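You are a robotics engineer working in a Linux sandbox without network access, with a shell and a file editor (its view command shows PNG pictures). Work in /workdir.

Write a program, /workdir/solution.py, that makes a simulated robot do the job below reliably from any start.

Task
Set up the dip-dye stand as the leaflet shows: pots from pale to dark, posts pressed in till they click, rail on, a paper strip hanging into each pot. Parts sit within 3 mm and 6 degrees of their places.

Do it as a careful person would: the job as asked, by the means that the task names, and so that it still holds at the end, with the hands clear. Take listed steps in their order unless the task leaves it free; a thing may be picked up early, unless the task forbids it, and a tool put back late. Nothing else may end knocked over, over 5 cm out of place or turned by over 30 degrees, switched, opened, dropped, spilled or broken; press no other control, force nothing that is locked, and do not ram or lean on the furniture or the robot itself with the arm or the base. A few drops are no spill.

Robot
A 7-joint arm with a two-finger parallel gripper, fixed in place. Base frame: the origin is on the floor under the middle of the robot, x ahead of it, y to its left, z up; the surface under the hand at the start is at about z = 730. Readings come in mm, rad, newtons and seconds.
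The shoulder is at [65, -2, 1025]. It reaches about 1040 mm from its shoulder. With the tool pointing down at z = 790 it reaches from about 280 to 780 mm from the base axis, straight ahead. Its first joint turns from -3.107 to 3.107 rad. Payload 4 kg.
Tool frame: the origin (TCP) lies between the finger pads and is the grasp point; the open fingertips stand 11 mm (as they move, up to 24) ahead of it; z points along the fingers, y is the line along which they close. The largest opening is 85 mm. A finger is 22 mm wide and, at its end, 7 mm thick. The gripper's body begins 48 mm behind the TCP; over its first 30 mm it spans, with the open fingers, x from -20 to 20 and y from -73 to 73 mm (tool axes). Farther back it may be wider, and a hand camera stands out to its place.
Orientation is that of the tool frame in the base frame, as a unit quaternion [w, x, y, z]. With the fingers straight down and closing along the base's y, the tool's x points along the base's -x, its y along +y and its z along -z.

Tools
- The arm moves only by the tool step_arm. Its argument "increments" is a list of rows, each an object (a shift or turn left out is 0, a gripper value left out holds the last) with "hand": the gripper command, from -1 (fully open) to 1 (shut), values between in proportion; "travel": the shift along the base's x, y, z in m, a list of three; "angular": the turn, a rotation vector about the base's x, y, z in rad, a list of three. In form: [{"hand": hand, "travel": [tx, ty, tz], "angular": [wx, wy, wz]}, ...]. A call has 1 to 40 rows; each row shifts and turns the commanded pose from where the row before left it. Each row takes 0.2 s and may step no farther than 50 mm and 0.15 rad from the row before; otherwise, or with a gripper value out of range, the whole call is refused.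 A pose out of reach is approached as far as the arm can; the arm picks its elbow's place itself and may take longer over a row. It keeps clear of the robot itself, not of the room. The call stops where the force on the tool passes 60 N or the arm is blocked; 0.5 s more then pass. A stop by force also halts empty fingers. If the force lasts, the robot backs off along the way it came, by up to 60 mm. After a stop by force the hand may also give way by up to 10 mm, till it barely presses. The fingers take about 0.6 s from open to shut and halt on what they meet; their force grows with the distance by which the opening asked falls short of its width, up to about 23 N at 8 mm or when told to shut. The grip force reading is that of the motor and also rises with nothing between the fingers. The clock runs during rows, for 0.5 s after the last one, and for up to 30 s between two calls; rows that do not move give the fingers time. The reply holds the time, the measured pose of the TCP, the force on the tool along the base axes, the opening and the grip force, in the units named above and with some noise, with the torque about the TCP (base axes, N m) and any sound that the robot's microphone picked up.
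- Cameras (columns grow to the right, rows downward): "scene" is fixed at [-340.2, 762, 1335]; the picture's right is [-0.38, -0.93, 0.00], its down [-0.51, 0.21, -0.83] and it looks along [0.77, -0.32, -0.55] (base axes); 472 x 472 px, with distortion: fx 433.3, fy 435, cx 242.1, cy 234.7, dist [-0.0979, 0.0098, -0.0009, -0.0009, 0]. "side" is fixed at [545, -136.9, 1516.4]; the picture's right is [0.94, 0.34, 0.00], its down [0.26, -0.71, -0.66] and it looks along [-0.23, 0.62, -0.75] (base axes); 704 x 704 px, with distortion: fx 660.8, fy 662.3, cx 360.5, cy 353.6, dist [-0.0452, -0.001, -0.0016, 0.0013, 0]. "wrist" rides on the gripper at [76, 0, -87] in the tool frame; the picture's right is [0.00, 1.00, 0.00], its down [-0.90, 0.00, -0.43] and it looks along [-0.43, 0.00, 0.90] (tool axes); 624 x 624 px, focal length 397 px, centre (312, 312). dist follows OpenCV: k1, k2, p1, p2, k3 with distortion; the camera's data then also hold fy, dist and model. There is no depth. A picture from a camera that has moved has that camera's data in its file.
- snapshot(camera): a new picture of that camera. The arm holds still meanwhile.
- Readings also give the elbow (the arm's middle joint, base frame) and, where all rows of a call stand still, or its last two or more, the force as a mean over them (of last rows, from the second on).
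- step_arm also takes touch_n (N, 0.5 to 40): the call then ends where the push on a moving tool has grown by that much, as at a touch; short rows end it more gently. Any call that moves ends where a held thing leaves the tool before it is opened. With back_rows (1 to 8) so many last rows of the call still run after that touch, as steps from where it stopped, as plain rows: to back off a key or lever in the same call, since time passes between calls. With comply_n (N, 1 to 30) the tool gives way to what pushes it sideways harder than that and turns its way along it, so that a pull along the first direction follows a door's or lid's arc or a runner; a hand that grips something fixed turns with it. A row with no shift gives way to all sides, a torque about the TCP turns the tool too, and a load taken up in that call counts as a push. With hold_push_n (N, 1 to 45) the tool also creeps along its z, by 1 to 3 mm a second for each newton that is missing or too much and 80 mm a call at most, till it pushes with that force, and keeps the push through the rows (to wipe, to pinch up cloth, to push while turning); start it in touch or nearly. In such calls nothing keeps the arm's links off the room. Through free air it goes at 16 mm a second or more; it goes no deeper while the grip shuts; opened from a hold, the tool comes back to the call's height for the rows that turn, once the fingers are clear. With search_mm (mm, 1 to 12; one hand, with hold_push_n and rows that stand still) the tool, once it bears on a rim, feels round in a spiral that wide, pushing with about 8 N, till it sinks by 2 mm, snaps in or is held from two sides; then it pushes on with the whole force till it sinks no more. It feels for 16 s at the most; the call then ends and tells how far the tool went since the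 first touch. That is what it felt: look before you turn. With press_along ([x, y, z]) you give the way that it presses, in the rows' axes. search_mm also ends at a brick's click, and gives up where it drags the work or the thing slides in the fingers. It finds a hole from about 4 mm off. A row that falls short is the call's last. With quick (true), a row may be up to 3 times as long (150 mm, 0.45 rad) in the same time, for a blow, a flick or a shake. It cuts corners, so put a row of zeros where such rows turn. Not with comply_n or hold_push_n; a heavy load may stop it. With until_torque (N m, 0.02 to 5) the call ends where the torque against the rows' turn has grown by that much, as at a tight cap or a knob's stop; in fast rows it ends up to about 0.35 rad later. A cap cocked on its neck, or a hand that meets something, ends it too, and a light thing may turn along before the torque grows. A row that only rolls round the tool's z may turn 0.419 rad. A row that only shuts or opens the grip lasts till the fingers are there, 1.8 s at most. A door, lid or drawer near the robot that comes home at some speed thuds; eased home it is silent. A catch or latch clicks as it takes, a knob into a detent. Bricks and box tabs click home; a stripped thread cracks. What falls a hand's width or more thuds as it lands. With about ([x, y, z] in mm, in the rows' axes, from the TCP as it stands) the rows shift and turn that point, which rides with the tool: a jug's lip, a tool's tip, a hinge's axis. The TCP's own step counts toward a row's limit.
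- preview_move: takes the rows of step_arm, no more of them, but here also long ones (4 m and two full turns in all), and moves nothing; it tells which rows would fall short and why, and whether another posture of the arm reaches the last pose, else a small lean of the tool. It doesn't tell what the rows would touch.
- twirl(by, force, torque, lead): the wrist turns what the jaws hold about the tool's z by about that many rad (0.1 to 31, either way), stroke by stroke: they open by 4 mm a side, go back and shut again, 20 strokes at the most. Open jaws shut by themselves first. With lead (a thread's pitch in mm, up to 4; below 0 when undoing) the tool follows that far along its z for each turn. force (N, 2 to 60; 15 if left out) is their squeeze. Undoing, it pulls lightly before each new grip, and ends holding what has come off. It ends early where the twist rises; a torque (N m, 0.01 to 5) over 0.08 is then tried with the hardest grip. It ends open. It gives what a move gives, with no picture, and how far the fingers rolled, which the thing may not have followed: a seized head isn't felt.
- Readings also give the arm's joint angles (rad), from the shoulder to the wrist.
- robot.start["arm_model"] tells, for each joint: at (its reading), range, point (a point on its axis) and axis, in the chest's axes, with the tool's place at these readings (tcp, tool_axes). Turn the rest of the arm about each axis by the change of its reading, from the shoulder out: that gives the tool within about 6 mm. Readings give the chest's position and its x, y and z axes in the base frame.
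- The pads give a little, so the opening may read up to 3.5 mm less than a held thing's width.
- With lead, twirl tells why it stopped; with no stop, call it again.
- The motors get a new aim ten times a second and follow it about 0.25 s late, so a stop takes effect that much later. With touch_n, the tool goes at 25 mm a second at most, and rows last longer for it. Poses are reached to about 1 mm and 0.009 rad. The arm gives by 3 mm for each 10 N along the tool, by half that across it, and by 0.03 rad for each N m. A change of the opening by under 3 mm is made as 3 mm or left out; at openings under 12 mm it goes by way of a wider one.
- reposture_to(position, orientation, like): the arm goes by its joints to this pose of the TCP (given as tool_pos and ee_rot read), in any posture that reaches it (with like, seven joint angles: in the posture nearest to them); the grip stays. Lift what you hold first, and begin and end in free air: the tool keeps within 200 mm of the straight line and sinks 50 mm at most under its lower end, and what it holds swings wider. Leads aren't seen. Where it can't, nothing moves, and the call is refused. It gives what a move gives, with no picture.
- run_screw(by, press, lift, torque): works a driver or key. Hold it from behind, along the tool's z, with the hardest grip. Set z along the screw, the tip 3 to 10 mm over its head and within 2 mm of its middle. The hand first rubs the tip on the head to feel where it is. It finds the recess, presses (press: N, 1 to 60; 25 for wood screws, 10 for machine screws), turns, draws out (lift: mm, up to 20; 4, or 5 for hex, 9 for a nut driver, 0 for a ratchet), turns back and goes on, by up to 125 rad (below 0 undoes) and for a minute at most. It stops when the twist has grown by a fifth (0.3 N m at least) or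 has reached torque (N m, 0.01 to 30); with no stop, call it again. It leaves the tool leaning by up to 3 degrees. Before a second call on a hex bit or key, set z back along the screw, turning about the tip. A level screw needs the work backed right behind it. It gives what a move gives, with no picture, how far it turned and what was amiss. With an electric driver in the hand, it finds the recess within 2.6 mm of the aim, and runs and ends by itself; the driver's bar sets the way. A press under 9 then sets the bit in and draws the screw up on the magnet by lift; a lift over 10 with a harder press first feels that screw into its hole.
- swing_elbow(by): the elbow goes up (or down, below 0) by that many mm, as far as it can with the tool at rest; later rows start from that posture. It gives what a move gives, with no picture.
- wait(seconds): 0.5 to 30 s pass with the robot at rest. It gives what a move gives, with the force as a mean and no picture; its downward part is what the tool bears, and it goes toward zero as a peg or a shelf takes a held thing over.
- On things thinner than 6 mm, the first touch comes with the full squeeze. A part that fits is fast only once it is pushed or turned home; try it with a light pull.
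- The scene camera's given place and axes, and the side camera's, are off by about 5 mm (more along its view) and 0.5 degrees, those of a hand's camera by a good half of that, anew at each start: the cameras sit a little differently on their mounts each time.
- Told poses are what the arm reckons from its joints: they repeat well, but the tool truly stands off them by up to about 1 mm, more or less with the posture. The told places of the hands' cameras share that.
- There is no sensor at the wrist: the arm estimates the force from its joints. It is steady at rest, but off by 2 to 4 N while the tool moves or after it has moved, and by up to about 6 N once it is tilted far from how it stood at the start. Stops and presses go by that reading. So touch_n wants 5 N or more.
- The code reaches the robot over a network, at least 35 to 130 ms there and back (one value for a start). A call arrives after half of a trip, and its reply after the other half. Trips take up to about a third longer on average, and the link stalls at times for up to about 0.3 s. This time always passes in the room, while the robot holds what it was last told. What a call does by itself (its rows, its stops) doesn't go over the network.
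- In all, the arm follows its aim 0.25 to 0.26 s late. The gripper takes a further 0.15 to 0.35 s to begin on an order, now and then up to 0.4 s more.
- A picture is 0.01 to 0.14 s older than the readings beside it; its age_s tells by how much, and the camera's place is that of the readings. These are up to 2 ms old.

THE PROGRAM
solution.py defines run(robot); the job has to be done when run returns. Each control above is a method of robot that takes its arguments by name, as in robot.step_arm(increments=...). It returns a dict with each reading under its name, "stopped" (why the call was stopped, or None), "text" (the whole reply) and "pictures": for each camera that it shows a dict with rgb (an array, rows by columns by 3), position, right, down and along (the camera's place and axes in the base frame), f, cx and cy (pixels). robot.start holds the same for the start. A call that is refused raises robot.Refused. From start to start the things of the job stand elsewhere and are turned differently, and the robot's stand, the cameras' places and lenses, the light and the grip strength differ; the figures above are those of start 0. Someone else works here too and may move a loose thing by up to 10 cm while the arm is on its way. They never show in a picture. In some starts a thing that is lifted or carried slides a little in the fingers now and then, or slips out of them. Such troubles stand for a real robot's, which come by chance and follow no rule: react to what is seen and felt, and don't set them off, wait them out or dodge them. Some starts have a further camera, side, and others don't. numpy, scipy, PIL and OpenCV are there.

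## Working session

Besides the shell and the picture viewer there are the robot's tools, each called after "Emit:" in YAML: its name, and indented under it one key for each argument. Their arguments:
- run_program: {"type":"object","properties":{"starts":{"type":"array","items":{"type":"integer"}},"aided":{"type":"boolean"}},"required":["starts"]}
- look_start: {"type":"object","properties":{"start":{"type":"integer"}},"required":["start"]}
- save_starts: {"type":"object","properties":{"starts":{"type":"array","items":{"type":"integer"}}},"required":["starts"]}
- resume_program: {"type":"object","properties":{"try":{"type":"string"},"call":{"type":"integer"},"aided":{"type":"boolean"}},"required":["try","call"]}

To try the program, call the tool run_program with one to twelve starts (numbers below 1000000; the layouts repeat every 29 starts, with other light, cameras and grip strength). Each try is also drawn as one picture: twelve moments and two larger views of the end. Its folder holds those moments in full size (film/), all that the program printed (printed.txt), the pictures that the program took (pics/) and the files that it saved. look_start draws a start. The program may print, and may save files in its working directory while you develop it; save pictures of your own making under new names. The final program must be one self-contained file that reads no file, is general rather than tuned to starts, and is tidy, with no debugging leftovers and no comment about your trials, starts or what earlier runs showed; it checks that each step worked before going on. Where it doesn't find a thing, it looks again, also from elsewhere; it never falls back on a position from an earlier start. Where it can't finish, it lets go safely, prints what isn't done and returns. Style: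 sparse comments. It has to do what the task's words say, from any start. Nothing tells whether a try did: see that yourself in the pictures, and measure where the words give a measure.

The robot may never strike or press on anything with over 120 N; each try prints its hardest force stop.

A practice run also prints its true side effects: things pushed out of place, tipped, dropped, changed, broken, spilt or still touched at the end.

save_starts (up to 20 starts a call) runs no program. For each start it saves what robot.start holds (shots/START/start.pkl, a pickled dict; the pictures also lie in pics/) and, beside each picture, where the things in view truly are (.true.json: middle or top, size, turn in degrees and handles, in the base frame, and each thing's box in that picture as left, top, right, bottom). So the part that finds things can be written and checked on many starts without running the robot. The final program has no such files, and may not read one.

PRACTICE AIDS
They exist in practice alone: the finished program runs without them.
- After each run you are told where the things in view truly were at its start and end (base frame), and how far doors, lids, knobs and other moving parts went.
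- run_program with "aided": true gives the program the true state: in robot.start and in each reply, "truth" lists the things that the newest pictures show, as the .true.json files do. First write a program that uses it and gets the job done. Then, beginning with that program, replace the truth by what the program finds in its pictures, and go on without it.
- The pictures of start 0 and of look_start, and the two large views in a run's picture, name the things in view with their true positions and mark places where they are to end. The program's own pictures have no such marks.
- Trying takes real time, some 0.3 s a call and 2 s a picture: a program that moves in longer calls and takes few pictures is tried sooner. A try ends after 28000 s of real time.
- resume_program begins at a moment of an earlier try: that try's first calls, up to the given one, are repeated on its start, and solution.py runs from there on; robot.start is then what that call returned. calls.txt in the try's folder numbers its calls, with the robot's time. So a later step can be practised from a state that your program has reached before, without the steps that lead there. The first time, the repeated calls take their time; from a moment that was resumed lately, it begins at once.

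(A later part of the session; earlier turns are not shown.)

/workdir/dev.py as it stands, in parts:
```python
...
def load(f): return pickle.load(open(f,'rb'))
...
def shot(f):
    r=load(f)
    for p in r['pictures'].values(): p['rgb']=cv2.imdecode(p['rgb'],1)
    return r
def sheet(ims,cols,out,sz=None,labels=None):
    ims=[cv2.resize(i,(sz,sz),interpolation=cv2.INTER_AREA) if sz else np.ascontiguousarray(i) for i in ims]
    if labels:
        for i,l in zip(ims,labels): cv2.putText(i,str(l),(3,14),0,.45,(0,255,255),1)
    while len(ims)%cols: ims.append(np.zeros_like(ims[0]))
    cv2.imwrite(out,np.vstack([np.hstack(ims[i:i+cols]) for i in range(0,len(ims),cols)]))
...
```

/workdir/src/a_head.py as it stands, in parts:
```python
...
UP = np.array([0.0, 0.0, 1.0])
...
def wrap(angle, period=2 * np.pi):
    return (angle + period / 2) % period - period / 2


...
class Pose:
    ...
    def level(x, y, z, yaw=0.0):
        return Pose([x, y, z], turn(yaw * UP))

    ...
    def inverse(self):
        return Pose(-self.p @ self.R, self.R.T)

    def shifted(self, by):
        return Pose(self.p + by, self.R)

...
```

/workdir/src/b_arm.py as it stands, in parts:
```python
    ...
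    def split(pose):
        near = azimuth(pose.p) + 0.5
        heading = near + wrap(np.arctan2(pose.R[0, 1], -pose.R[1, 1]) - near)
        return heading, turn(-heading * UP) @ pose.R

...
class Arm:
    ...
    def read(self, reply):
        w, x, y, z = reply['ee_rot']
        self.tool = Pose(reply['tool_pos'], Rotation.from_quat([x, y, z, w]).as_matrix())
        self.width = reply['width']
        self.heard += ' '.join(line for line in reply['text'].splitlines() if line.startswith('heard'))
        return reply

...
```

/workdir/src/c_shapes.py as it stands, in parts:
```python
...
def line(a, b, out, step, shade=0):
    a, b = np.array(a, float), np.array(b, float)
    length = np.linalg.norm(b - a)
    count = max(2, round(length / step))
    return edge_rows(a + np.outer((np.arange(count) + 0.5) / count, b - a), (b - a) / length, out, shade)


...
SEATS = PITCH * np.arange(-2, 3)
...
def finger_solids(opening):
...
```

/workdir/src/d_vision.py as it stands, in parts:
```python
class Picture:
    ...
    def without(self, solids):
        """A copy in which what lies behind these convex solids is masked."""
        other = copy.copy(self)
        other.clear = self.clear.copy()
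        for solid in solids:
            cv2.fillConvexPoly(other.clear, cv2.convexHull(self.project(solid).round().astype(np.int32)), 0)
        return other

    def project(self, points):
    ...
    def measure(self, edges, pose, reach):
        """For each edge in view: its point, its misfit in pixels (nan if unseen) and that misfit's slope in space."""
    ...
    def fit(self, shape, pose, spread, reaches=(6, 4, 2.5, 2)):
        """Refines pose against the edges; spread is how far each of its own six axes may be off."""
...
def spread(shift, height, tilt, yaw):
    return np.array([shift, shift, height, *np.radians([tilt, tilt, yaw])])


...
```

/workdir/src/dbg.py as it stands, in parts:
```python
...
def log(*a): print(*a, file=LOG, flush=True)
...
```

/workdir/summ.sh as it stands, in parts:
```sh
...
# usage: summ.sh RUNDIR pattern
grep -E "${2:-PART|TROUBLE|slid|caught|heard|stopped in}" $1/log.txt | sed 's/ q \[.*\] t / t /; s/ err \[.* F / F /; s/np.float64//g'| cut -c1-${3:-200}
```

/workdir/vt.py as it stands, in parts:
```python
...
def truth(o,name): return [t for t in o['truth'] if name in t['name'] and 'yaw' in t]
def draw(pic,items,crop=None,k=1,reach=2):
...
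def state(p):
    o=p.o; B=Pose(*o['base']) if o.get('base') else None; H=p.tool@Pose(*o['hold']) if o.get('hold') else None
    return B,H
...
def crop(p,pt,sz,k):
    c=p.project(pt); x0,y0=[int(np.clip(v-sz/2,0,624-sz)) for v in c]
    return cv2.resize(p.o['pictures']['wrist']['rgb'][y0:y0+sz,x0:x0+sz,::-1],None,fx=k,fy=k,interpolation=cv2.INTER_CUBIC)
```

```bash
cd /workdir && python - <<'E'
from dev import *
fs=['runs/016_start27/s056_look_at.pkl','runs/016_start27/s060_deliver.pkl','runs/016_start20/s009_recognise.pkl','runs/016_start27/s076_look_at.pkl']
sheet([list(shot(f)['pictures'].values())[0]['rgb'][:,:,::-1] for f in fs],2,'pics/a.png',None,fs)
E
sed -n 413,463p runs/016_start27/log.txt | sed 's/ q \[.*\] t / t /; s/np.float64//g; s/err.*F \[/F [/' | cut -c1-170
```

```text
PART strip 1 0
  send 25 {} 85 to [ 637.6  215.1 1046.6] F [-0.2, 0.1, -0.1] w 85.2 t 297.9 
  PIC 56 look_at
   holder 0.55 [640.8 146.6 730. ] yaw -51.88 tilt 0.01 seen 0.85 sup 0.79
   in holder [(0.0), (0.0), (0.83), (0.83), (0.98)]
  send 5 {} 40.0 to [666.7 110.2 914.2] F [0.9, -1.0, 0.0] w 40.0 t 300.9 
  PIC 57 recognise
   recognise [667.5 110.2 846.8] yaw 37.98 tilt 0.02 seen 1.00 sup 0.94 [-0.8 -1.3 -3.2] TRUE paper [668.0, 111.0, 796.0] yaw -52.0 tilt 0
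  PIC 58 recognise
   recognise [667.2 110.1 845.2] yaw 38.04 tilt 0.03 seen 1.00 sup 0.98 [-0.3 -0.1 -1.6] TRUE paper [668.0, 111.0, 796.0] yaw -52.0 tilt 0
  send 12 {'touch_n': 8} None to [665.6 108.8 854.3] F [2.1, -0.7, 0.7] w 40.4 t 304.5 
  PIC 59 recognise
   recognise [667.3 109.9 847.9] yaw 38.60 tilt 0.03 seen 1.00 sup 0.72 [ 0.1 -0.1  2.7] TRUE paper [668.0, 111.0, 796.0] yaw -52.0 tilt 0
  send 2 {'touch_n': 8} None to [665.7 108.7 857. ] F [1.8, -0.5, 0.3] w 40.0 t 305.6 
  fingers 21.5 w 27.6 19.4 F [1.8, -0.5, 0.3] [665.5 109.1 856.7] 
  send 7 {} None to [665.7 108.7 953. ] F [2.4, 0.4, -0.7] w 27.6 t 309.4 
  send 18 {} None to [270.3 401.1 998.8] F [0.6, -1.5, -0.5] w 27.6 t 313.6 
  PIC 60 deliver
   NEWPLACE paper strip [271.0, 404.0, 938.0] -26.0 0 was [734.0, 163.0, 796.0]
   held [270.7 402.3 990.1] yaw 64.36 tilt 1.38 seen 1.00 sup 0.75 [-0.62 -0.06  0.78] [ 0.07 -1.04  0.  ] TRUE paper [271.0, 404.0, 938.0] yaw -26.0 tilt 0
   slid [273.7 409.1 980.5] yaw 64.35 tilt 3.63 seen 1.00 sup 0.86 [ 6.72  0.18 -8.92] [ 0.17  3.96 -0.03]
   base [372.4 354.5 756.2] yaw -25.67 tilt 0.00 seen 0.29 sup 0.99 TRUE dip [372.0, 354.0, 743.0] yaw -26.0 tilt 0
   rail [372.5 354.  854. ] yaw -25.96 tilt 0.00 seen 0.67 sup 0.65 TRUE slotted [372.0, 354.0, 847.0] yaw -26.0 tilt 0
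   miss 1.45 above -8.9
  send 3 {} None to [267.6 394.1 986.1] F [2.1, -0.9, 1.3] w 27.6 t 315.8 
   steer 0.35
  send 1 {} None to [267.5 394.5 982.9] F [1.7, -1.8, 1.0] w 27.6 t 316.6 
   steer 1.25
  send 1 {} None to [267.9 394.2 982.6] F [1.3, -1.9, 1.0] w 27.6 t 317.4 
   steer 1.05
  send 1 {} None to [267.8 394.6 981.6] F [0.8, -1.2, 1.6] w 27.6 t 318.2 
   steer 0.73
  send 1 {} None to [268.2 394.1 981.5] F [1.8, -1.6, 2.2] w 27.6 t 319.0 
   steer 0.66
  send 29 {'touch_n': 7} None to [268.2 394.1 885.1] F [2.0, -1.5, 1.6] w 27.6 t 321.6 stopped in row 10: TOUCH
   short 75.3 miss 0.94
  send 5 {} None to [ 267.6  394.1 1007.1] F [2.3, -0.5, 0.9] w 27.6 t 323.2 
  PIC 61 deliver
   NEWPLACE paper strip [270.0, 399.0, 948.0] -26.0 3 was [271.0, 404.0, 938.0]
   held [271.8 402.5 991.6] yaw 64.01 tilt 1.19 seen 1.00 sup 0.85 [ 0.47 -0.2   0.94] [-0.23  0.84 -0.01] TRUE paper [270.0, 399.0, 948.0] yaw -26.0 tilt 3
   base [372.3 354.1 756.1] yaw -25.55 tilt 0.00 seen 0.33 sup 0.92 TRUE dip [372.0, 354.0, 743.0] yaw -26.0 tilt 0
   rail [372.4 354.  854.1] yaw -25.54 tilt 0.00 seen 0.72 sup 0.64 TRUE slotted [372.0, 354.0, 847.0] yaw -26.0 tilt 0
   miss 2.12 above 1.6
  send 2 {} None to [266.8 392.7 985.2] F [1.6, 0.3, 1.1] w 27.6 t 324.5 
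   steer 2.06
  send 1 {} None to [267.3 393.7 982.3] F [1.3, -0.3, 0.9] w 27.6 t 325.2 
   steer 0.12
  send 29 {'touch_n': 7} None to [267.3 393.7 884.3] F [2.8, 0.0, 2.9] w 27.6 t 331.6 
   short -4.4 miss 2.62
  fingers 40.0 w 40.4 0.1 F [1.0, -2.4, 1.5] [267.2 392.8 884.8] 
  send 3 {} None to [267.3 393.7 939.3] F [1.8, -1.0, 0.0] w 40.4 t 334.0 
```

View /workdir/pics/a.png

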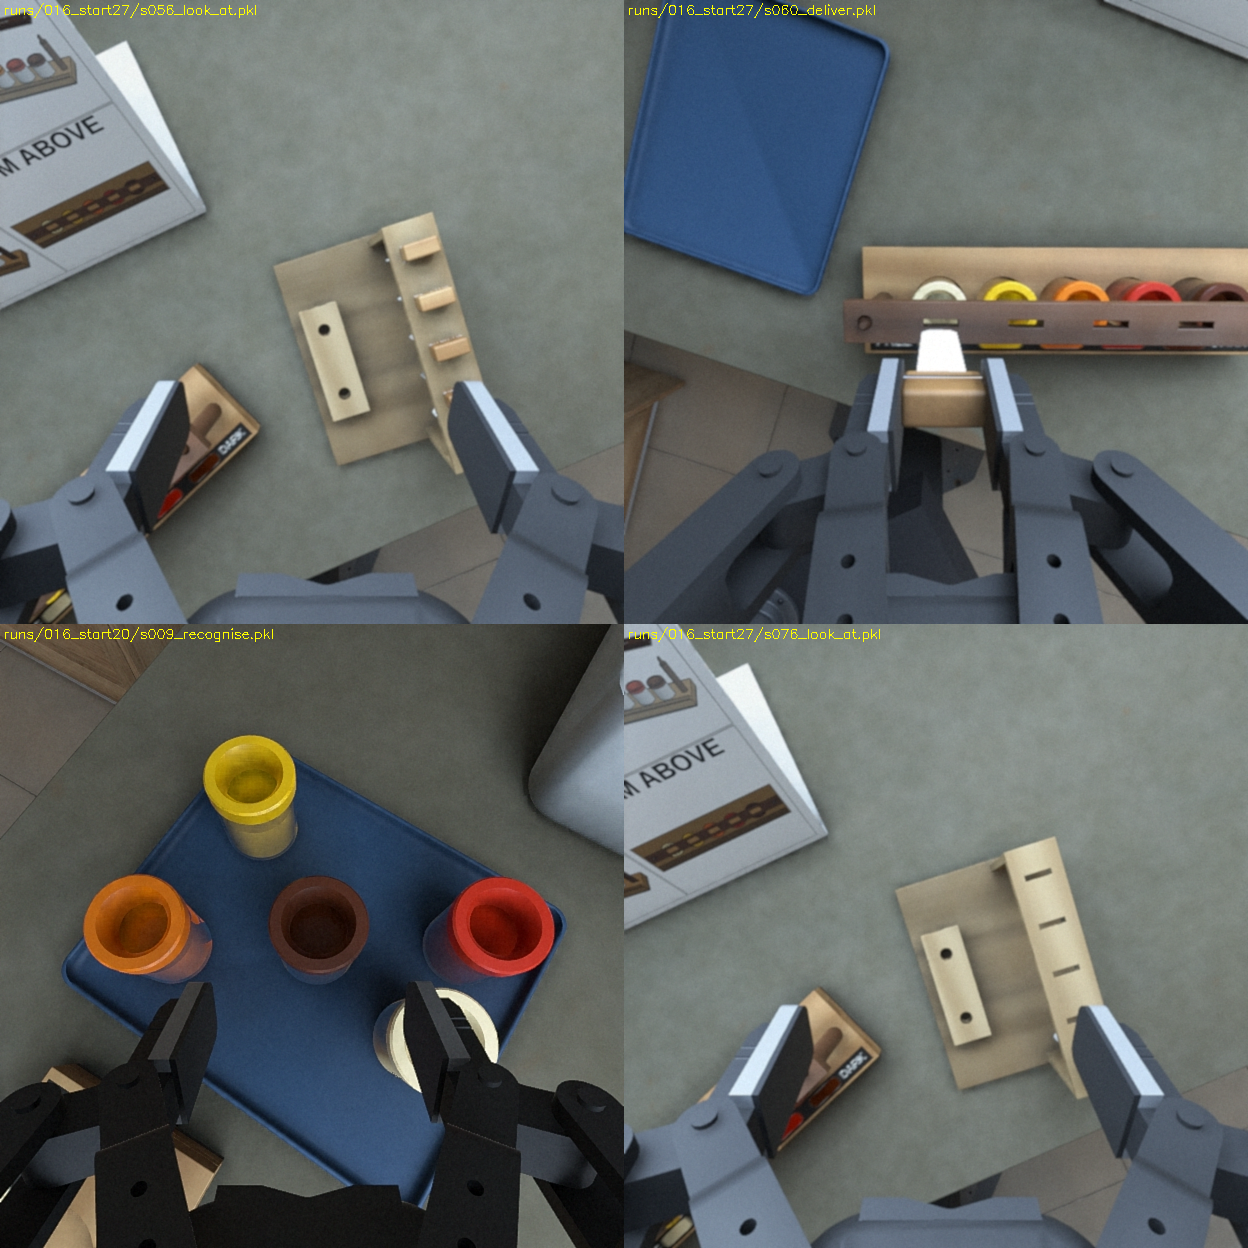

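```bash
cd /workdir && python - <<'E'
import re,glob,numpy as np
np.set_printoptions(suppress=True,linewidth=200,precision=1)
for d in sorted(glob.glob('runs/01[346]_start*')):
    q=np.array([[float(v) for v in m.split()] for m in re.findall(r' q \[([^\]]*)\]',open(d+'/log.txt').read())])
    print(d[5:],len(q),'min',q.min(0),'max',q.max(0),'first',q[0], 'tw',(abs(q[:,2])>1).sum())
import pickle
s=pickle.load(open(sorted(glob.glob('shots/*/start.pkl'))[0],'rb'))
print(s['arm_model'])
E
grep -h "out of reach" runs/01[346]_start*/log.txt | sed 's/.*out of reach/OOR/' | cut -c1-200 | sort | uniq -c | head
```

```text
013_start3 136 min [-0.2  0.1 -1.2  0.6 -0.1  0.4 -1.8] max [1.7 1.3 0.5 2.1 0.8 1.3 1. ] first [ 1.4  0.2  0.3  1.7 -0.1  0.9  0.1] tw 2
013_start4 138 min [-0.3  0.2 -1.1  0.8  0.1  0.4 -1.9] max [1.4 1.1 0.  2.1 0.8 1.2 1.3] first [ 0.7  0.2 -0.4  1.7  0.1  0.8 -0.1] tw 2
013_start5 142 min [ 0.2  0.3 -0.9  0.6 -0.2  0.4 -1.4] max [1.8 1.3 0.8 1.9 0.5 1.4 1.5] first [ 1.4  0.3  0.4  1.6 -0.2  0.9  0.2] tw 0
013_start6 134 min [-0.1  0.2 -0.8  0.8 -0.1  0.3 -1.3] max [1.7 1.1 0.6 2.1 0.5 1.2 1.8] first [ 1.2  0.2  0.3  1.7 -0.1  0.8  0.1] tw 0
014_start10 164 min [-0.7  0.2 -2.1  0.7 -0.1  0.3 -1.8] max [1.7 1.2 0.4 2.2 0.9 1.3 1.2] first [ 1.6  0.2  0.4  1.8 -0.1  0.8  0.1] tw 17
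014_start11 138 min [-0.3  0.3 -1.1  0.6  0.2  0.4 -1.6] max [1.3 1.3 0.1 1.9 0.8 1.4 1.5] first [ 0.6  0.3 -0.4  1.6  0.2  0.9 -0.1] tw 17
014_start12 147 min [-0.1  0.3 -0.9  0.7  0.1  0.4 -1.7] max [1.3 1.2 0.3 1.9 0.7 1.3 1.3] first [ 0.8  0.3 -0.2  1.5  0.1  0.9 -0.1] tw 0
014_start13 142 min [ 0.1  0.3 -0.9  0.6 -0.2  0.4 -1.4] max [1.7 1.2 0.8 1.9 0.6 1.3 1.4] first [ 1.4  0.3  0.5  1.6 -0.2  0.9  0.2] tw 0
014_start14 84 min [ 0.  -0.  -0.8  0.7 -0.1  0.3 -1.4] max [1.7 1.2 0.7 2.  0.6 1.2 1.6] first [ 1.2  0.2  0.3  1.7 -0.1  0.8  0.1] tw 0
014_start15 150 min [-0.3  0.2 -1.   0.7 -0.   0.3 -1.8] max [1.7 1.2 0.4 2.2 0.8 1.2 1.2] first [ 1.3  0.2  0.   1.7 -0.   0.8  0. ] tw 0
014_start16 145 min [-0.1  0.2 -0.9  0.8 -0.1  0.3 -1.3] max [1.7 1.1 0.7 2.1 0.6 1.2 1.7] first [ 1.3  0.2  0.4  1.8 -0.1  0.8  0.1] tw 0
014_start17 144 min [ 0.   0.2 -0.8  0.8 -0.1  0.3 -1.2] max [1.6 1.1 0.7 1.9 0.4 1.3 1.8] first [ 1.2  0.2  0.3  1.7 -0.1  0.9  0.1] tw 0
014_start18 142 min [ 0.1  0.2 -0.8  0.7 -0.2  0.3 -1.2] max [1.7 1.2 0.8 2.  0.4 1.3 1.8] first [ 1.2  0.2  0.4  1.7 -0.2  0.9  0.1] tw 0
014_start7 137 min [ 0.1  0.3 -0.5  0.7 -0.4  0.3 -1.2] max [1.6 1.2 0.8 1.9 0.1 1.3 2. ] first [ 1.1  0.3  0.4  1.6 -0.2  0.9  0.2] tw 0
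014_start8 134 min [-0.2  0.2 -0.8  0.7 -0.1  0.3 -1.6] max [1.7 1.2 0.8 2.  0.7 1.2 1.3] first [ 1.3  0.2  0.4  1.7 -0.1  0.8  0.1] tw 0
014_start9 151 min [-0.1 -0.  -0.8  0.8 -0.2  0.3 -1.3] max [1.7 1.1 0.9 2.  0.6 1.3 1.8] first [ 1.3  0.2  0.5  1.7 -0.2  0.9  0.2] tw 0
016_start19 137 min [-0.6  0.1 -1.1  1.  -0.   0.3 -1.8] max [1.6 1.1 0.4 2.2 0.9 1.2 1.3] first [ 1.1  0.1  0.2  1.9 -0.   0.8  0. ] tw 2
016_start20 19 min [ 0.5  0.2 -1.   0.5 -0.1  0.4 -1.8] max [1.7 1.4 0.5 1.9 0.4 1.5 1.5] first [ 1.5  0.2  0.3  1.7 -0.1  0.9  0.1] tw 0
016_start21 136 min [-0.3  0.3 -1.2  0.8  0.2  0.4 -1.7] max [ 1.2  1.2 -0.1  1.9  0.8  1.4  1.5] first [ 0.4  0.3 -0.6  1.7  0.2  0.9 -0.2] tw 28
016_start22 137 min [-0.6  0.2 -1.3  0.7  0.2  0.4 -2. ] max [ 1.5  1.3 -0.2  2.1  0.9  1.3  1.1] first [ 0.6  0.2 -0.7  1.7  0.2  0.9 -0.2] tw 41
016_start23 136 min [ 0.2  0.2 -0.7  0.6 -0.2  0.4 -1.7] max [1.8 1.3 0.8 1.9 0.5 1.4 1.5] first [ 1.5  0.3  0.5  1.5 -0.2  0.9  0.2] tw 0
016_start24 149 min [-0.1  0.3 -0.7  0.7 -0.2  0.4 -1.3] max [1.5 1.2 0.8 1.9 0.5 1.3 1.5] first [ 1.1  0.3  0.4  1.6 -0.2  0.9  0.2] tw 0
016_start25 142 min [ 0.   0.4 -1.1  0.5  0.2  0.4 -1.6] max [1.2 1.3 0.2 1.8 0.6 1.5 1.5] first [ 0.7  0.4 -0.3  1.4  0.2  0.9 -0.1] tw 2
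016_start26 144 min [-0.1  0.3 -0.7  0.6 -0.3  0.3 -1.1] max [1.6 1.2 0.9 2.  0.5 1.3 1.7] first [ 1.2  0.3  0.6  1.6 -0.2  0.9  0.2] tw 0
016_start27 164 min [-0.3  0.1 -1.1  0.9 -0.2  0.3 -1.1] max [1.6 1.1 0.7 2.1 0.7 1.4 1.8] first [ 1.3  0.1  0.5  1.8 -0.1  0.8  0.1] tw 1
016_start29 160 min [-0.2  0.3 -1.2  0.6  0.1  0.4 -1.9] max [1.4 1.3 0.2 1.9 0.9 1.4 1.2] first [ 0.8  0.3 -0.3  1.6  0.1  0.9 -0.1] tw 29
016_start30 3 min [ 2.9 -0.5  1.6  1.9  0.2  0.8 -1.3] max [ 3.1 -0.1  2.   1.9  1.   1.1 -0.1] first [ 2.9 -0.1  2.   1.9  0.2  0.8 -0.1] tw 3
016_start31 141 min [-0.1  0.2 -1.1  0.7 -0.2  0.4 -1.8] max [1.7 1.2 0.6 2.  0.8 1.3 1. ] first [ 1.5  0.3  0.4  1.6 -0.2  0.9  0.1] tw 1
{'at': [1.19625, 0.2625, -0.00576, 1.53746, 0.00122, 1.34041, 1.93958], 'range': [[-3.05433, 3.05433], [-2.19911, 2.19911], [-3.05433, 3.05433], [0.03491, 2.53073], [-3.05433, 3.05433], [-2.04204, 2.04204], [-3.05433, 3.05433]], 'point': [[60.0, 0.0, -128.4], [65.0, -2.0, 0.0], [90.9, 46.5, 203.2], [104.9, 99.6, 406.4], [172.2, 291.3, 359.0], [209.2, 387.6, 334.9], [209.1, 387.8, 167.5]], 'axis': [[0.0, 0.0, 1.0], [-0.9307, 0.3659, 0.0], [-0.095, -0.2415, -0.9657], [-0.9326, 0.3608, 0.0015], [-0.351, -0.9084, 0.2272], [-0.9328, 0.3605, 0.0002], [-0.0002, -0.0013, 1.0]], 'slides': [False, False, False, False, False, False, False], 'tcp': [209.1, 388.0, 25.4], 'tool_axes': [[-1.0, 0.0, -0.0002], [0.0, 1.0, 0.0013], [0.0002, 0.0013, -1.0]]}
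      1 OOR, approached as far as the arm can: row 1 (row 1: joint 1 at its end (1 is at the shoulder); short by 9.0 mm and 0.07 rad)
      1 OOR, approached as far as the arm can: row 5 (row 5: joint 1 at its end (1 is at the shoulder); short by 13.0 mm and 0.122 rad)
```

```bash
cd /workdir && cat > hs.py <<'E'
from vt import *
import re
def strip_shots():
    out=[]
    for d in sorted(glob.glob('runs/01[346]_start*')):
        part=''
        for l in open(d+'/log.txt'):
            if l.startswith('PART'): part=l
            m=re.match(r'  PIC (\d+) deliver',l)
            if m and 'strip' in part: out.append((os.path.basename(d),int(m.group(1))))
    return out
def rawx(run,n):
    o=shot(glob.glob(f'/workdir/runs/{run}/s{n:03d}_*.pkl')[0]); p=Picture(o['pictures']['wrist'],o['mount']); p.tool=Pose(*o['tool']); p.o=o; return p
E
python - <<'E'
from hs import *
S=strip_shots(); print(len(S))
ims=[]
for run,n in [('016_start27',60),S[12],S[30],S[55],S[75],S[100]]:
    p=rawx(run,n); B,H=state(p)
    ims.append(crop(p,H([0,0,-30]),130,3.2))
sheet(ims,3,'pics/a.png')
E
```

```text
132
```

View /workdir/pics/a.png

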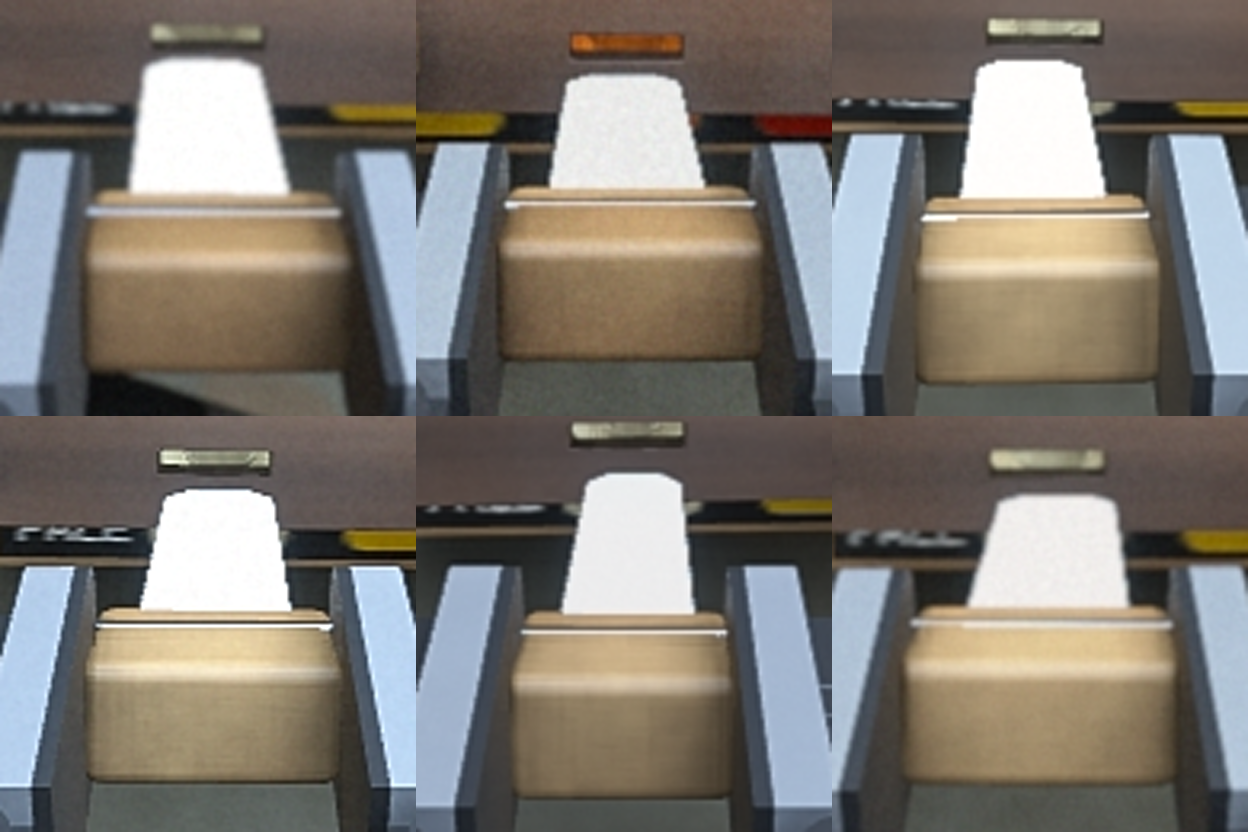

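```bash
cd /workdir && cat > hs2.py <<'E'
from hs import *
import pickle
S=strip_shots()
P=[]
for run,n in S:
    p=rawx(run,n); B,H=state(p)
    ts=truth(p.o,'paper'); 
    if not ts: continue
    t=min(ts,key=lambda t:np.linalg.norm(H([0,0,-54])-t['centre']))
    if np.linalg.norm(H([0,0,-54])-t['centre'])>30: continue
    p.o=None
    P.append((run,n,p,H,np.array(t['centre']),t['tilt']))
E
python - <<'E'
exec(open('hs2.py').read())
# misfit of single edges at the expected pose, in mm along 'out'
E={'rear':line([-6,-11,-.7],[-6,11,-.7],[-1,0,0],2),
'foot':line([6,-7,-20],[6,7,-20],[0,0,-1],2,-1),
'tip':line([.5,-4,-108],[.5,4,-108],[0,0,-1],.7,1)}
for s in (-1,1):
  E['top%d'%s]=line([-4,s*14,-1.5],[4,s*14,-1.5],[0,s,0],1,1)
  E['vert%d'%s]=line([5,s*14,-3],[5,s*14,-9],[0,s,0],1,1)
  E['bl_lo%d'%s]=line([.5,s*10,-96],[.5,s*10,-70],[0,s,0],3,1)
  E['bl_hi%d'%s]=line([.5,s*10,-70],[.5,s*10,-48],[0,s,0],3,1)
R=[];D=[]
for run,n,p,H,c,tilt in P:
    d=H.inverse()(c)-[0,0,-54]; D.append(d)
    H2=H.shifted((c-H([0,0,-54]))[2]*UP)
    R.append([np.nanmedian(p.measure(e,H2,4)[1]) for e in E.values()])
R=np.array(R);D=np.array(D)
print('true-expected',np.median(D,0),D.std(0)); print([(P[i][:2],D[i].round(0)) for i in range(len(P)) if np.linalg.norm(D[i])>3.5])
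k=list(E)
for i in range(3): print(k[i],np.nanmedian(R[:,i]).round(2),np.nanstd(R[:,i]).round(2))
for i in range(3,7): w=(R[:,i]+R[:,i+4])/2; print(k[i],np.nanmedian(w).round(2),np.nanstd(w).round(2),np.isnan(w).sum(), np.nanpercentile(w,[2,10,90,98]))
E
```

```text
true-expected [-0.05  0.32  0.91] [0.94 0.55 1.7 ]
[(('013_start5', 64), array([ 2., -1.,  7.])), (('014_start15', 67), array([ 3., -1.,  8.])), (('014_start15', 68), array([ 2., -0.,  7.])), (('014_start15', 69), array([2., 0., 6.])), (('014_start16', 70), array([ 1., -0.,  4.])), (('016_start27', 61), array([-3.,  0., 11.])), (('016_start31', 63), array([ 1., -0.,  4.]))]
rear -0.29 1.0
foot -0.9 1.27
tip 0.87 1.12
top-1 -3.5 1.56 67 [-4.19 -4.03 -0.12  0.29]
vert-1 -2.72 0.87 22 [-4.05 -3.39 -1.29 -0.13]
bl_lo-1 0.2 0.8 0 [-2.15 -0.97  0.75  1.17]
bl_hi-1 0.28 0.84 0 [-2.16 -1.05  0.87  1.15]<stdin>:15: RuntimeWarning: All-NaN slice encountered
```

```bash
cd /workdir && python - <<'E' 2>/dev/null
exec(open('hs2.py').read())
E={}
for s in (-1,1):
  E['top%d'%s]=line([-4,s*12.7,-1.5],[4,s*12.7,-1.5],[0,s,0],1,1)
  E['vert%d'%s]=line([5,s*12.7,-3],[5,s*12.7,-9],[0,s,0],1,1)
R=[]
for run,n,p,H,c,tilt in P:
    H2=H.shifted((c-H([0,0,-54]))[2]*UP)
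    R.append([np.nanmedian(p.measure(e,H2,4)[1]) for e in E.values()])
R=np.array(R)
k=list(E)
for i in range(2): w=(R[:,i]+R[:,i+2])/2; print(k[i],np.nanmedian(w).round(2),np.nanstd(w).round(2),np.isnan(w).sum(), np.nanpercentile(w,[2,10,90,98]))
w=(R[:,0]+R[:,2])/2
for run in sorted(set(x[0] for x in P)): print(run,np.array([w[i] for i in range(len(P)) if P[i][0]==run]).round(1))
E
for r in 013_start5 014_start15; do awk '/PART strip 1/,0' runs/$r/log.txt | grep -E "PART|deliver|held|slid|short" | cut -c1-170; done
```

```text
top-1 -0.27 1.04 9 [-3.48 -2.05  0.45  0.88]
vert-1 0.78 1.29 5 [-3.22 -1.65  1.55  1.78]
013_start3 [-1.5 -1.3 -2.1 -0.8 -0.8]
013_start4 [ 0.1 -0.3 -0.2 -0.3 -0.3]
013_start5 [ 0.1 -0.3 -0.2 -2.1 -2.4 -1. ]
013_start6 [-0.8  0.4 -0.6 -1.7 -0.8]
014_start10 [-0.1  0.4 -1.7  0.4]
014_start11 [ 0.4 -2.2 -0.1 -3.2  0.2]
014_start12 [nan nan nan nan nan nan]
014_start13 [-0.3  0.3 -0.6 -0.9  0. ]
014_start15 [-1.6 -1.6  0.2 -2.1 -2.  -1.9 -2.  -1.9]
014_start16 [-2.  -4.4 -1.8 -0.4 -2.7 -2.5]
014_start17 [-1.4  0.1 -0.   0.5 -0.5]
014_start18 [-2.2 -1.2  0.1 -0.2 -0.5]
014_start7 [ 0.7 -0.  -0.8 -1.1  0.6]
014_start8 [-1.3 -0.7 -2.1 -1.2 -0.1]
014_start9 [ nan  nan -3.7 -3.7  nan]
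016_start19 [ 0.1  0.1 -0.2  0.5 -0.2]
016_start21 [0.8 0.1 1.  0.3 0.4]
016_start22 [-0.3 -0.5 -0.5 -0.  -0.6]
016_start23 [ 1.   0.   0.1 -0.3  0.3]
016_start24 [ 0.  -0.   0.2  0.1  0.2]
016_start25 [ 0.4  0.2 -1.   0.2  0.2]
016_start26 [ 0.9  0.4 -0.4 -0.5 -1.2]
016_start27 [-0.4 -1.1 -0.1  0.4 -0.3  0.5]
016_start29 [0.8 0.5 0.6 0.5 0.1]
016_start31 [-0.1 -0.4 -0.2 -0.5  0.2 -0.3]
PART strip 1 0
  PIC 50 deliver
   held [220. 581. 990.] yaw 53.12 tilt 0.73 seen 1.00 sup 0.87 [-0.04  0.31  0.71] [ 0.46 -0.15  0.02] TRUE paper [219.0, 580.0, 936.0] yaw -37.0 tilt 1
   short -0.9 miss 1.04
PART strip 2 0
  PIC 55 deliver
   held [265.5 545.8 990.5] yaw 53.01 tilt 0.32 seen 1.00 sup 1.00 [0.1  0.19 1.02] [ 0.22 -0.52 -0.02] TRUE paper [266.0, 545.0, 937.0] yaw -37.0 tilt 0
   short -0.7 miss 0.31
PART strip 3 0
  PIC 59 deliver
   held [309.9 512.9 990.5] yaw 52.93 tilt 0.42 seen 1.00 sup 0.87 [0.66 0.15 1.23] [ 0.35 -0.29 -0.  ] TRUE paper [310.0, 512.0, 938.0] yaw -37.0 tilt 1
   short -1.7 miss 1.63
PART strip 4 0
  PIC 63 deliver
   held [355.1 478.4 990. ] yaw 52.90 tilt 0.50 seen 1.00 sup 0.64 [0.01 0.35 0.46] [0.34 0.05 0.02] TRUE paper [354.0, 478.0, 936.0] yaw -37.0 tilt 0
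   slid [352.4 475.3 983.3] yaw 52.88 tilt 1.44 seen 1.00 sup 1.00 [-4.    0.6  -6.25] [ 0.53 -1.34  0.01]
   short 79.5 miss 0.59
  PIC 64 deliver
   held [353.8 479.7 990.7] yaw 52.84 tilt 0.60 seen 1.00 sup 1.00 [ 0.27 -0.2  -0.38] [-0.24 -0.07  0.01] TRUE paper [356.0, 481.0, 944.0] yaw -37.0 tilt 1
   short -7.0 miss 0.95
PART strip 5 0
  PIC 68 deliver
   held [398.7 445.6 989.3] yaw 53.21 tilt 0.67 seen 1.00 sup 0.87 [-0.58  0.46 -1.17] [ 0.56 -0.09  0.  ] TRUE paper [399.0, 446.0, 937.0] yaw -36.0 tilt 1
   short -2.8 miss 0.76
PART strip 1 0
  PIC 50 deliver
   held [143.  552.3 987. ] yaw 49.70 tilt 1.06 seen 1.00 sup 0.96 [-1.32  0.19 -2.9 ] [ 0.35 -0.5   0.03] TRUE paper [144.0, 554.0, 936.0] yaw -41.0 tilt 1
   short -3.9 miss 1.38
PART strip 2 0
  PIC 54 deliver
   held [186.7 517.4 987.6] yaw 49.74 tilt 1.45 seen 1.00 sup 1.00 [-1.88  0.13 -2.68] [ 0.02 -0.88 -0.  ] TRUE paper [188.0, 520.0, 938.0] yaw -40.0 tilt 1
   short -5.4 miss 0.86
PART strip 3 0
  PIC 58 deliver
   held [231.1 482.2 990. ] yaw 50.19 tilt 0.12 seen 1.00 sup 1.00 [-0.42  0.24  0.55] [ 0.2  -0.58 -0.01] TRUE paper [231.0, 483.0, 937.0] yaw -40.0 tilt 1
   short -0.8 miss 0.67
PART strip 4 0
  PIC 62 deliver
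   held [272.5 446.6 989.9] yaw 50.12 tilt 0.88 seen 1.00 sup 0.76 [-0.61 -0.04  0.47] [-0.01 -0.29  0.02] TRUE paper [273.0, 447.0, 935.0] yaw -40.0 tilt 0
   short -0.1 miss 0.78
PART strip 5 0
  PIC 66 deliver
   held [315.4 409.  987.3] yaw 50.11 tilt 0.56 seen 1.00 sup 0.75 [-1.46  0.15 -2.73] [ 0.19 -0.55  0.01] TRUE paper [316.0, 410.0, 936.0] yaw -40.0 tilt 0
   slid [313.5 407.  982.1] yaw 50.11 tilt 1.38 seen 1.00 sup 1.00 [-4.2   0.37 -7.97] [ 0.33 -1.36  0.  ]
   short 79.2 miss 0.31
  PIC 67 deliver
   held [314.8 410.7 990.6] yaw 49.67 tilt 0.06 seen 1.00 sup 1.00 [ 0.37 -0.38  0.92] [-0.3   0.11  0.02] TRUE paper [317.0, 413.0, 944.0] yaw -41.0 tilt 1
   short 79.4 miss 0.4
  PIC 68 deliver
   held [315.  411.5 990.9] yaw 50.33 tilt 0.60 seen 1.00 sup 1.00 [0.27 0.01 0.39] [0.09 0.34 0.01] TRUE paper [316.0, 413.0, 943.0] yaw -40.0 tilt 2
   short 79.5 miss 0.35
  PIC 69 deliver
   held [314.8 411.2 991.1] yaw 50.19 tilt 0.07 seen 1.00 sup 1.00 [-0.09  0.05  0.41] [ 0.07 -0.15  0.01] TRUE paper [316.0, 413.0, 943.0] yaw -40.0 tilt 1
   short -5.8 miss 1.08
```

```bash
cd /workdir && python - <<'E'
from hs import *
ims=[]
for run,n in [('013_start5',63),('014_start15',66),('014_start15',54),('013_start5',55),('014_start15',58),('016_start27',60)]:
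    p=rawx(run,n); B,H=state(p)
    ims.append(draw(p,[(held_strip_edges,H)],(H([0,0,-30]),130),3.2,3))
sheet(ims,3,'pics/a.png')
E
```

```text
(no output)
```

View /workdir/pics/a.png

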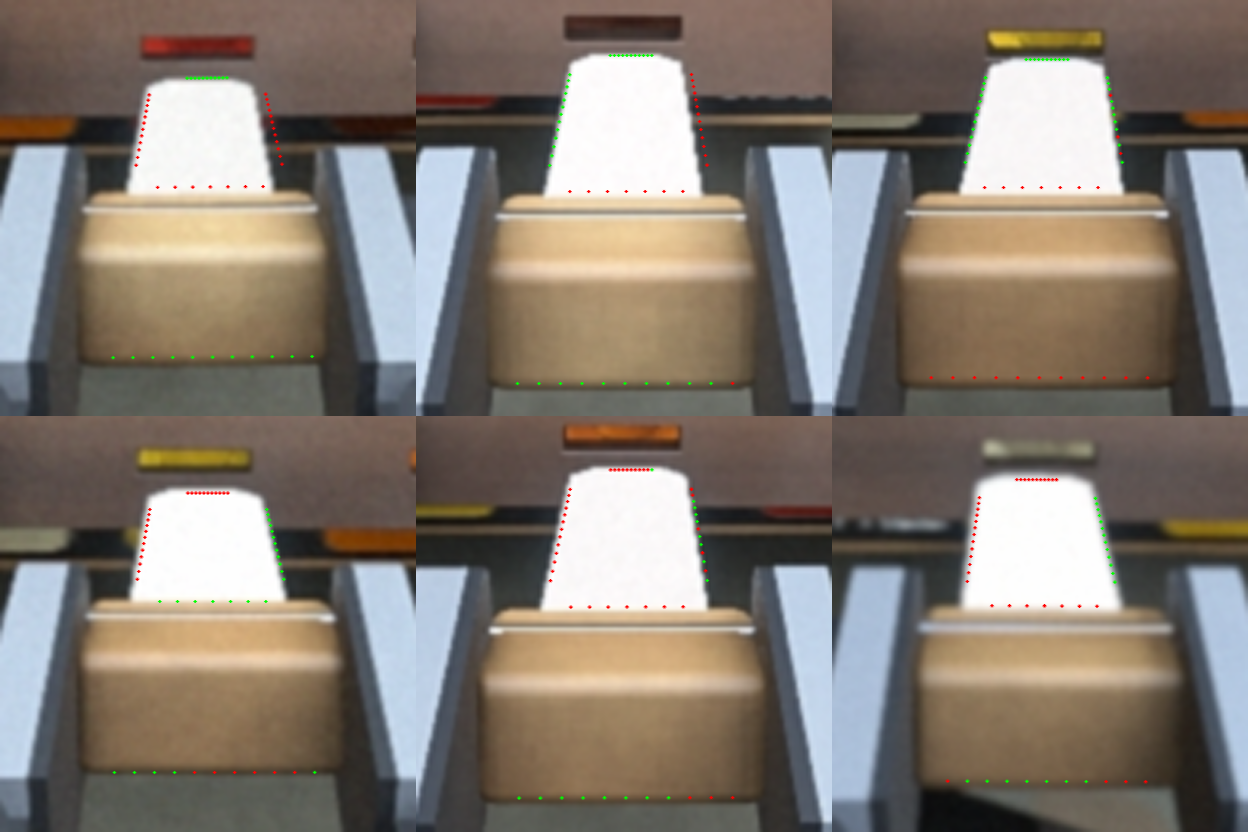

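```bash
cd /workdir && cat >> hs.py <<'E'
MID={'pot':('pot',-28),'post':('post',-40),'rail':('slotted',-6),'strip':('paper',-54)}
def deliveries(pat='runs/01[346]_start*'):
    out=[]
    for d in sorted(glob.glob(pat)):
        for l in open(d+'/log.txt'):
            if l.startswith('PART'): kind=next(k for k in ('post','pot','rail','strip') if k in l); k=0
            m=re.match(r'  PIC (\d+) deliver',l)
            if m: out.append((os.path.basename(d),int(m.group(1)),kind,k)); k+=1
    return out
E
python - <<'E'
from hs import *
for run,n,kind,k in deliveries():
    if k: continue
    o=load(glob.glob(f'/workdir/runs/{run}/s{n:03d}_*.pkl')[0])
    H=Pose(*o['tool'])@Pose(*o['hold']); name,z=MID[kind]
    ts=truth(o,name)
    if not ts: print(run,n,kind,'none'); continue
    t=min(ts,key=lambda t:np.linalg.norm(H([0,0,z])-t['centre']))
    d=H.inverse()(t['centre'])-[0,0,z]
    if np.linalg.norm(d)>3.3 or t['tilt']>1: print(run,n,kind,d.round(1),t['tilt'],o['width'])
E
grep -h "fingers 21.5" runs/016*/log.txt | awk '{print $4}' | sort | uniq -c | tr '\n' ' '; grep -h "fingers 21.5" runs/016*/log.txt | awk '{print int($5)}' | sort -n | uniq -c | tr '\n' ' '
```

```text
013_start5 8 pot [-0.9 -1.  -4.5] 1 45.1
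013_start5 23 pot [-2.1 -0.2 -2.8] 3 43.5
014_start11 23 pot [ -0.9  -0.  -10.1] 0 44.8
014_start17 23 pot [ 0.6 -0.9 -4.5] 1 45.1
014_start8 28 pot [-1.4  0.3 -3.8] 2 43.5
016_start27 74 strip [0.8 0.2 3.2] 0 27.6
016_start31 63 strip [ 0.7 -0.1  3.7] 0 27.5
      4 27.1       6 27.2       5 27.4      12 27.5      16 27.6       7 27.7       1 13       4 14       8 15       5 16       2 17       1 18       3 19       1 20       4 21       8 22       7 23       2 24       1 25       3 26 
```

```bash
cd /workdir && for x in "013_start5 8" "013_start5 23" "014_start11 23" "014_start17 23" "014_start8 28"; do set -- $x; grep -A4 "PIC $2 deliver" runs/$1/log.txt | grep -E "held|slid" | cut -c1-170; done
python - <<'E' 2>/dev/null
from hs import *
R=[];Z=[]
for d in sorted(glob.glob('runs/016_start*')):
    part=''
    for l in open(d+'/log.txt'):
        if l.startswith('PART'): part=l
        m=re.match(r'  PIC (\d+) recognise',l)
        if m and 'strip' in part:
            p=rawx(os.path.basename(d),int(m.group(1))); p=p.without([p.tool(s) for s in finger_solids(p.o['width'])])
            t=min(truth(p.o,'paper'),key=lambda t:np.linalg.norm((p.tool.p-t['centre'])[:2]))
            G=Pose.level(*t['centre'][:2],850,np.radians(t['yaw']+90))
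            F=p.fit(clip_edges,G,spread(2,0.01,0.01,2))
            r=[np.nanmedian(p.measure(e,F,2.5)[1]) if len(p.measure(e,F,2.5)[1]) else np.nan for e in (line([-4,13.6,-.5],[4,13.6,-.5],[0,1,0],1),line([-4,-13.6,-.5],[4,-13.6,-.5],[0,-1,0],1),line([6.15,-11,-.5],[6.15,11,-.5],[1,0,0],1),line([-6.15,-11,-.5],[-6.15,11,-.5],[-1,0,0],1),line([6.3,-11,-20],[6.3,11,-20],[1,0,0],1))]
            sc=np.linalg.norm(p.camera.p-F.p)/397
            R.append([p.tool.p[2]>890,(r[0]+r[1])/2*sc,(r[2]+r[3])/2*sc,(r[4]+r[3])*sc,F.support])
R=np.array(R)
for h in (1,0): print(h,np.nanmedian(R[R[:,0]==h],0),np.nanstd(R[R[:,0]==h],0))
E
```

```text
   held [220.7 579.6 866.3] yaw 143.16 tilt 0.56 seen 1.00 sup 0.81 [-0.15  0.09 -4.26] [-0.32  0.49 -0.  ] TRUE cream [222.0, 580.0, 838.0] yaw 18.0 tilt 1
   held [354.7 479.6 872.4] yaw 143.20 tilt 0.52 seen 1.00 sup 0.35 [ 0.06 -0.37  2.61] [-0.02  0.22  0.  ] TRUE red [356.0, 478.0, 839.0] yaw 8.0 tilt 3
   slid [356.8 477.3 866.7] yaw 143.18 tilt 2.01 seen 1.00 sup 0.83 [-3.06  0.13 -3.01] [ 0.01 -1.7   0.  ]
   held [436.1 397.3 870.6] yaw 149.49 tilt 0.47 seen 1.00 sup 0.36 [1.39 0.01 0.49] [ 0.02 -0.39  0.  ] TRUE red [438.0, 396.0, 832.0] yaw 20.0 tilt 0
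   slid [437.7 396.9 859.5] yaw 149.50 tilt 0.57 seen 1.00 sup 0.89 [ -0.17  -0.54 -10.6 ] [-0.26  0.58  0.01]
   held [450.6 381.3 864.2] yaw 142.53 tilt 2.17 seen 1.00 sup 0.65 [-1.06  0.15 -5.3 ] [ 0.   -2.45 -0.  ] TRUE red [450.0, 383.0, 837.0] yaw 24.0 tilt 1
   slid [449.4 381.9 865.3] yaw 142.54 tilt 0.43 seen 1.00 sup 0.87 [ 0.27  0.37 -4.15] [-0.35 -0.62  0.  ]
   held [406.4 339.9 866.2] yaw 127.45 tilt 1.72 seen 1.00 sup 0.77 [-1.6   0.12 -3.64] [ 0.06 -1.42 -0.  ] TRUE brown [406.0, 340.0, 838.0] yaw -7.0 tilt 2
1 [ 1.   -0.08 -0.1  -0.67  0.87] [0.   0.16 0.06 0.49 0.08]
0 [ 0.   -0.15  0.   -0.61  0.79] [0.   0.11 0.13 0.38 0.13]
```

```bash
cd /workdir && ls runs/016_start19 | grep -v pkl; cat runs/016_start19/*.json 2>/dev/null | head -c 600; cat > errs.py <<'E'
from hs import *
def errs(pat):
    R={}
    for d in sorted(glob.glob(pat)):
        T={}; fs=sorted(glob.glob(d+'/s*.pkl'))
        bases=[]
        for f in fs:
            if 'install' not in f: continue
            o=load(f)
            b=truth(o,'base')
            if not b: continue
            b=b[0]; 
            Bv=Pose(*o['base']); B=Pose.level(*b['centre'][:2],756,Bv.yaw)
            for t in truth(o,''):
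                k={'dye pot':'pot','rail post':'post','slotted':'rail','paper':'strip'}
                k=next((v for a,v in k.items() if a in t['name']),None)
                if not k: continue
                p=B.inverse()(t['centre'])
                xs={'pot':SEATS,'strip':SEATS,'post':[-162,162],'rail':[0]}[k]
                x=min(xs,key=lambda x:abs(p[0]-x))
                if np.hypot(p[0]-x,p[1])<8: T[k,x]=[p[0]-x,p[1],wrap(np.radians(t['yaw'])-B.yaw,np.pi)*57.3,t['tilt']]
        for (k,x),v in T.items(): R.setdefault(k,[]).append(v)
    for k,v in R.items():
        v=np.array(v); print(k,len(v),'mean',v.mean(0),'sd',v.std(0),'max',np.sort(np.hypot(v[:,0],v[:,1]))[-4:],'yaw',abs(v[:,2]).max().round(1),'tilt',v[:,3].max())
if __name__=='__main__':
    for p in sys.argv[1:]: errs(p)
E
python errs.py 'runs/01[34]_start*' 'runs/016_start*'
```

```text
calls.txt
film
film.png
log.txt
pics
printed.txt
solution.py
pot 80 mean [ 0.17  0.1  49.11  0.  ] sd [ 0.61  0.68 19.45  0.  ] max [1.46 1.56 1.78 2.07] yaw 83.3 tilt 0.0
post 31 mean [0.17 0.11 0.3  0.  ] sd [0.42 0.64 4.01 0.  ] max [1.14 1.16 1.19 1.65] yaw 16.8 tilt 0.0
rail 15 mean [-0.21  0.46 -0.25  0.  ] sd [0.65 0.44 0.34 0.  ] max [1.   1.41 1.41 1.41] yaw 0.9 tilt 0.0
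strip 73 mean [-0.31  0.99 -0.18  0.  ] sd [0.78 1.08 0.58 0.  ] max [2.9  2.9  2.93 3.15] yaw 1.6 tilt 0.0
pot 50 mean [ 0.03  0.03 53.38  0.  ] sd [ 0.65  0.62 10.52  0.  ] max [1.41 1.5  1.66 1.98] yaw 68.6 tilt 0.0
post 20 mean [-0.15 -0.01  0.12  0.  ] sd [0.45 0.58 3.14 0.  ] max [0.98 0.98 1.08 1.08] yaw 11.9 tilt 0.0
rail 10 mean [-0.48  0.21  0.07  0.  ] sd [0.64 0.47 0.35 0.  ] max [1.   1.   1.41 1.41] yaw 0.7 tilt 0.0
strip 50 mean [-0.38  0.04 -0.03  0.  ] sd [0.9  1.03 0.55 0.  ] max [2.24 2.37 2.8  3.08] yaw 1.0 tilt 0.0
```

```bash
cd /workdir && python - <<'E'
from hs import *
ims=[]
for run,ns,pt in [('014_start10',range(77,90),[352,322,737]),('014_start9',range(51,90),[335,663,740]),('014_start14',range(40,52),[469,308,814])]:
    c=[]
    for n in ns:
        try: p=rawx(run,n)
        except Exception: continue
        q=p.project(np.array(pt,float))
        if 90<q[0]<530 and 90<q[1]<360: c.append((np.linalg.norm(p.camera.p-pt),n,p))
    c.sort(key=lambda x:x[0]); print(run,[(round(a),b) for a,b,_ in c])
    for _,n,p in (c[0],c[-1]): ims.append(crop(p,np.array(pt,float),208,2))
sheet(ims,3,'pics/a.png')
E
```

```text
014_start10 [(367, 77), (421, 85)]
014_start9 [(386, 55), (391, 51), (399, 59), (418, 73), (460, 70), (465, 71)]
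014_start14 [(249, 40), (355, 48)]
```

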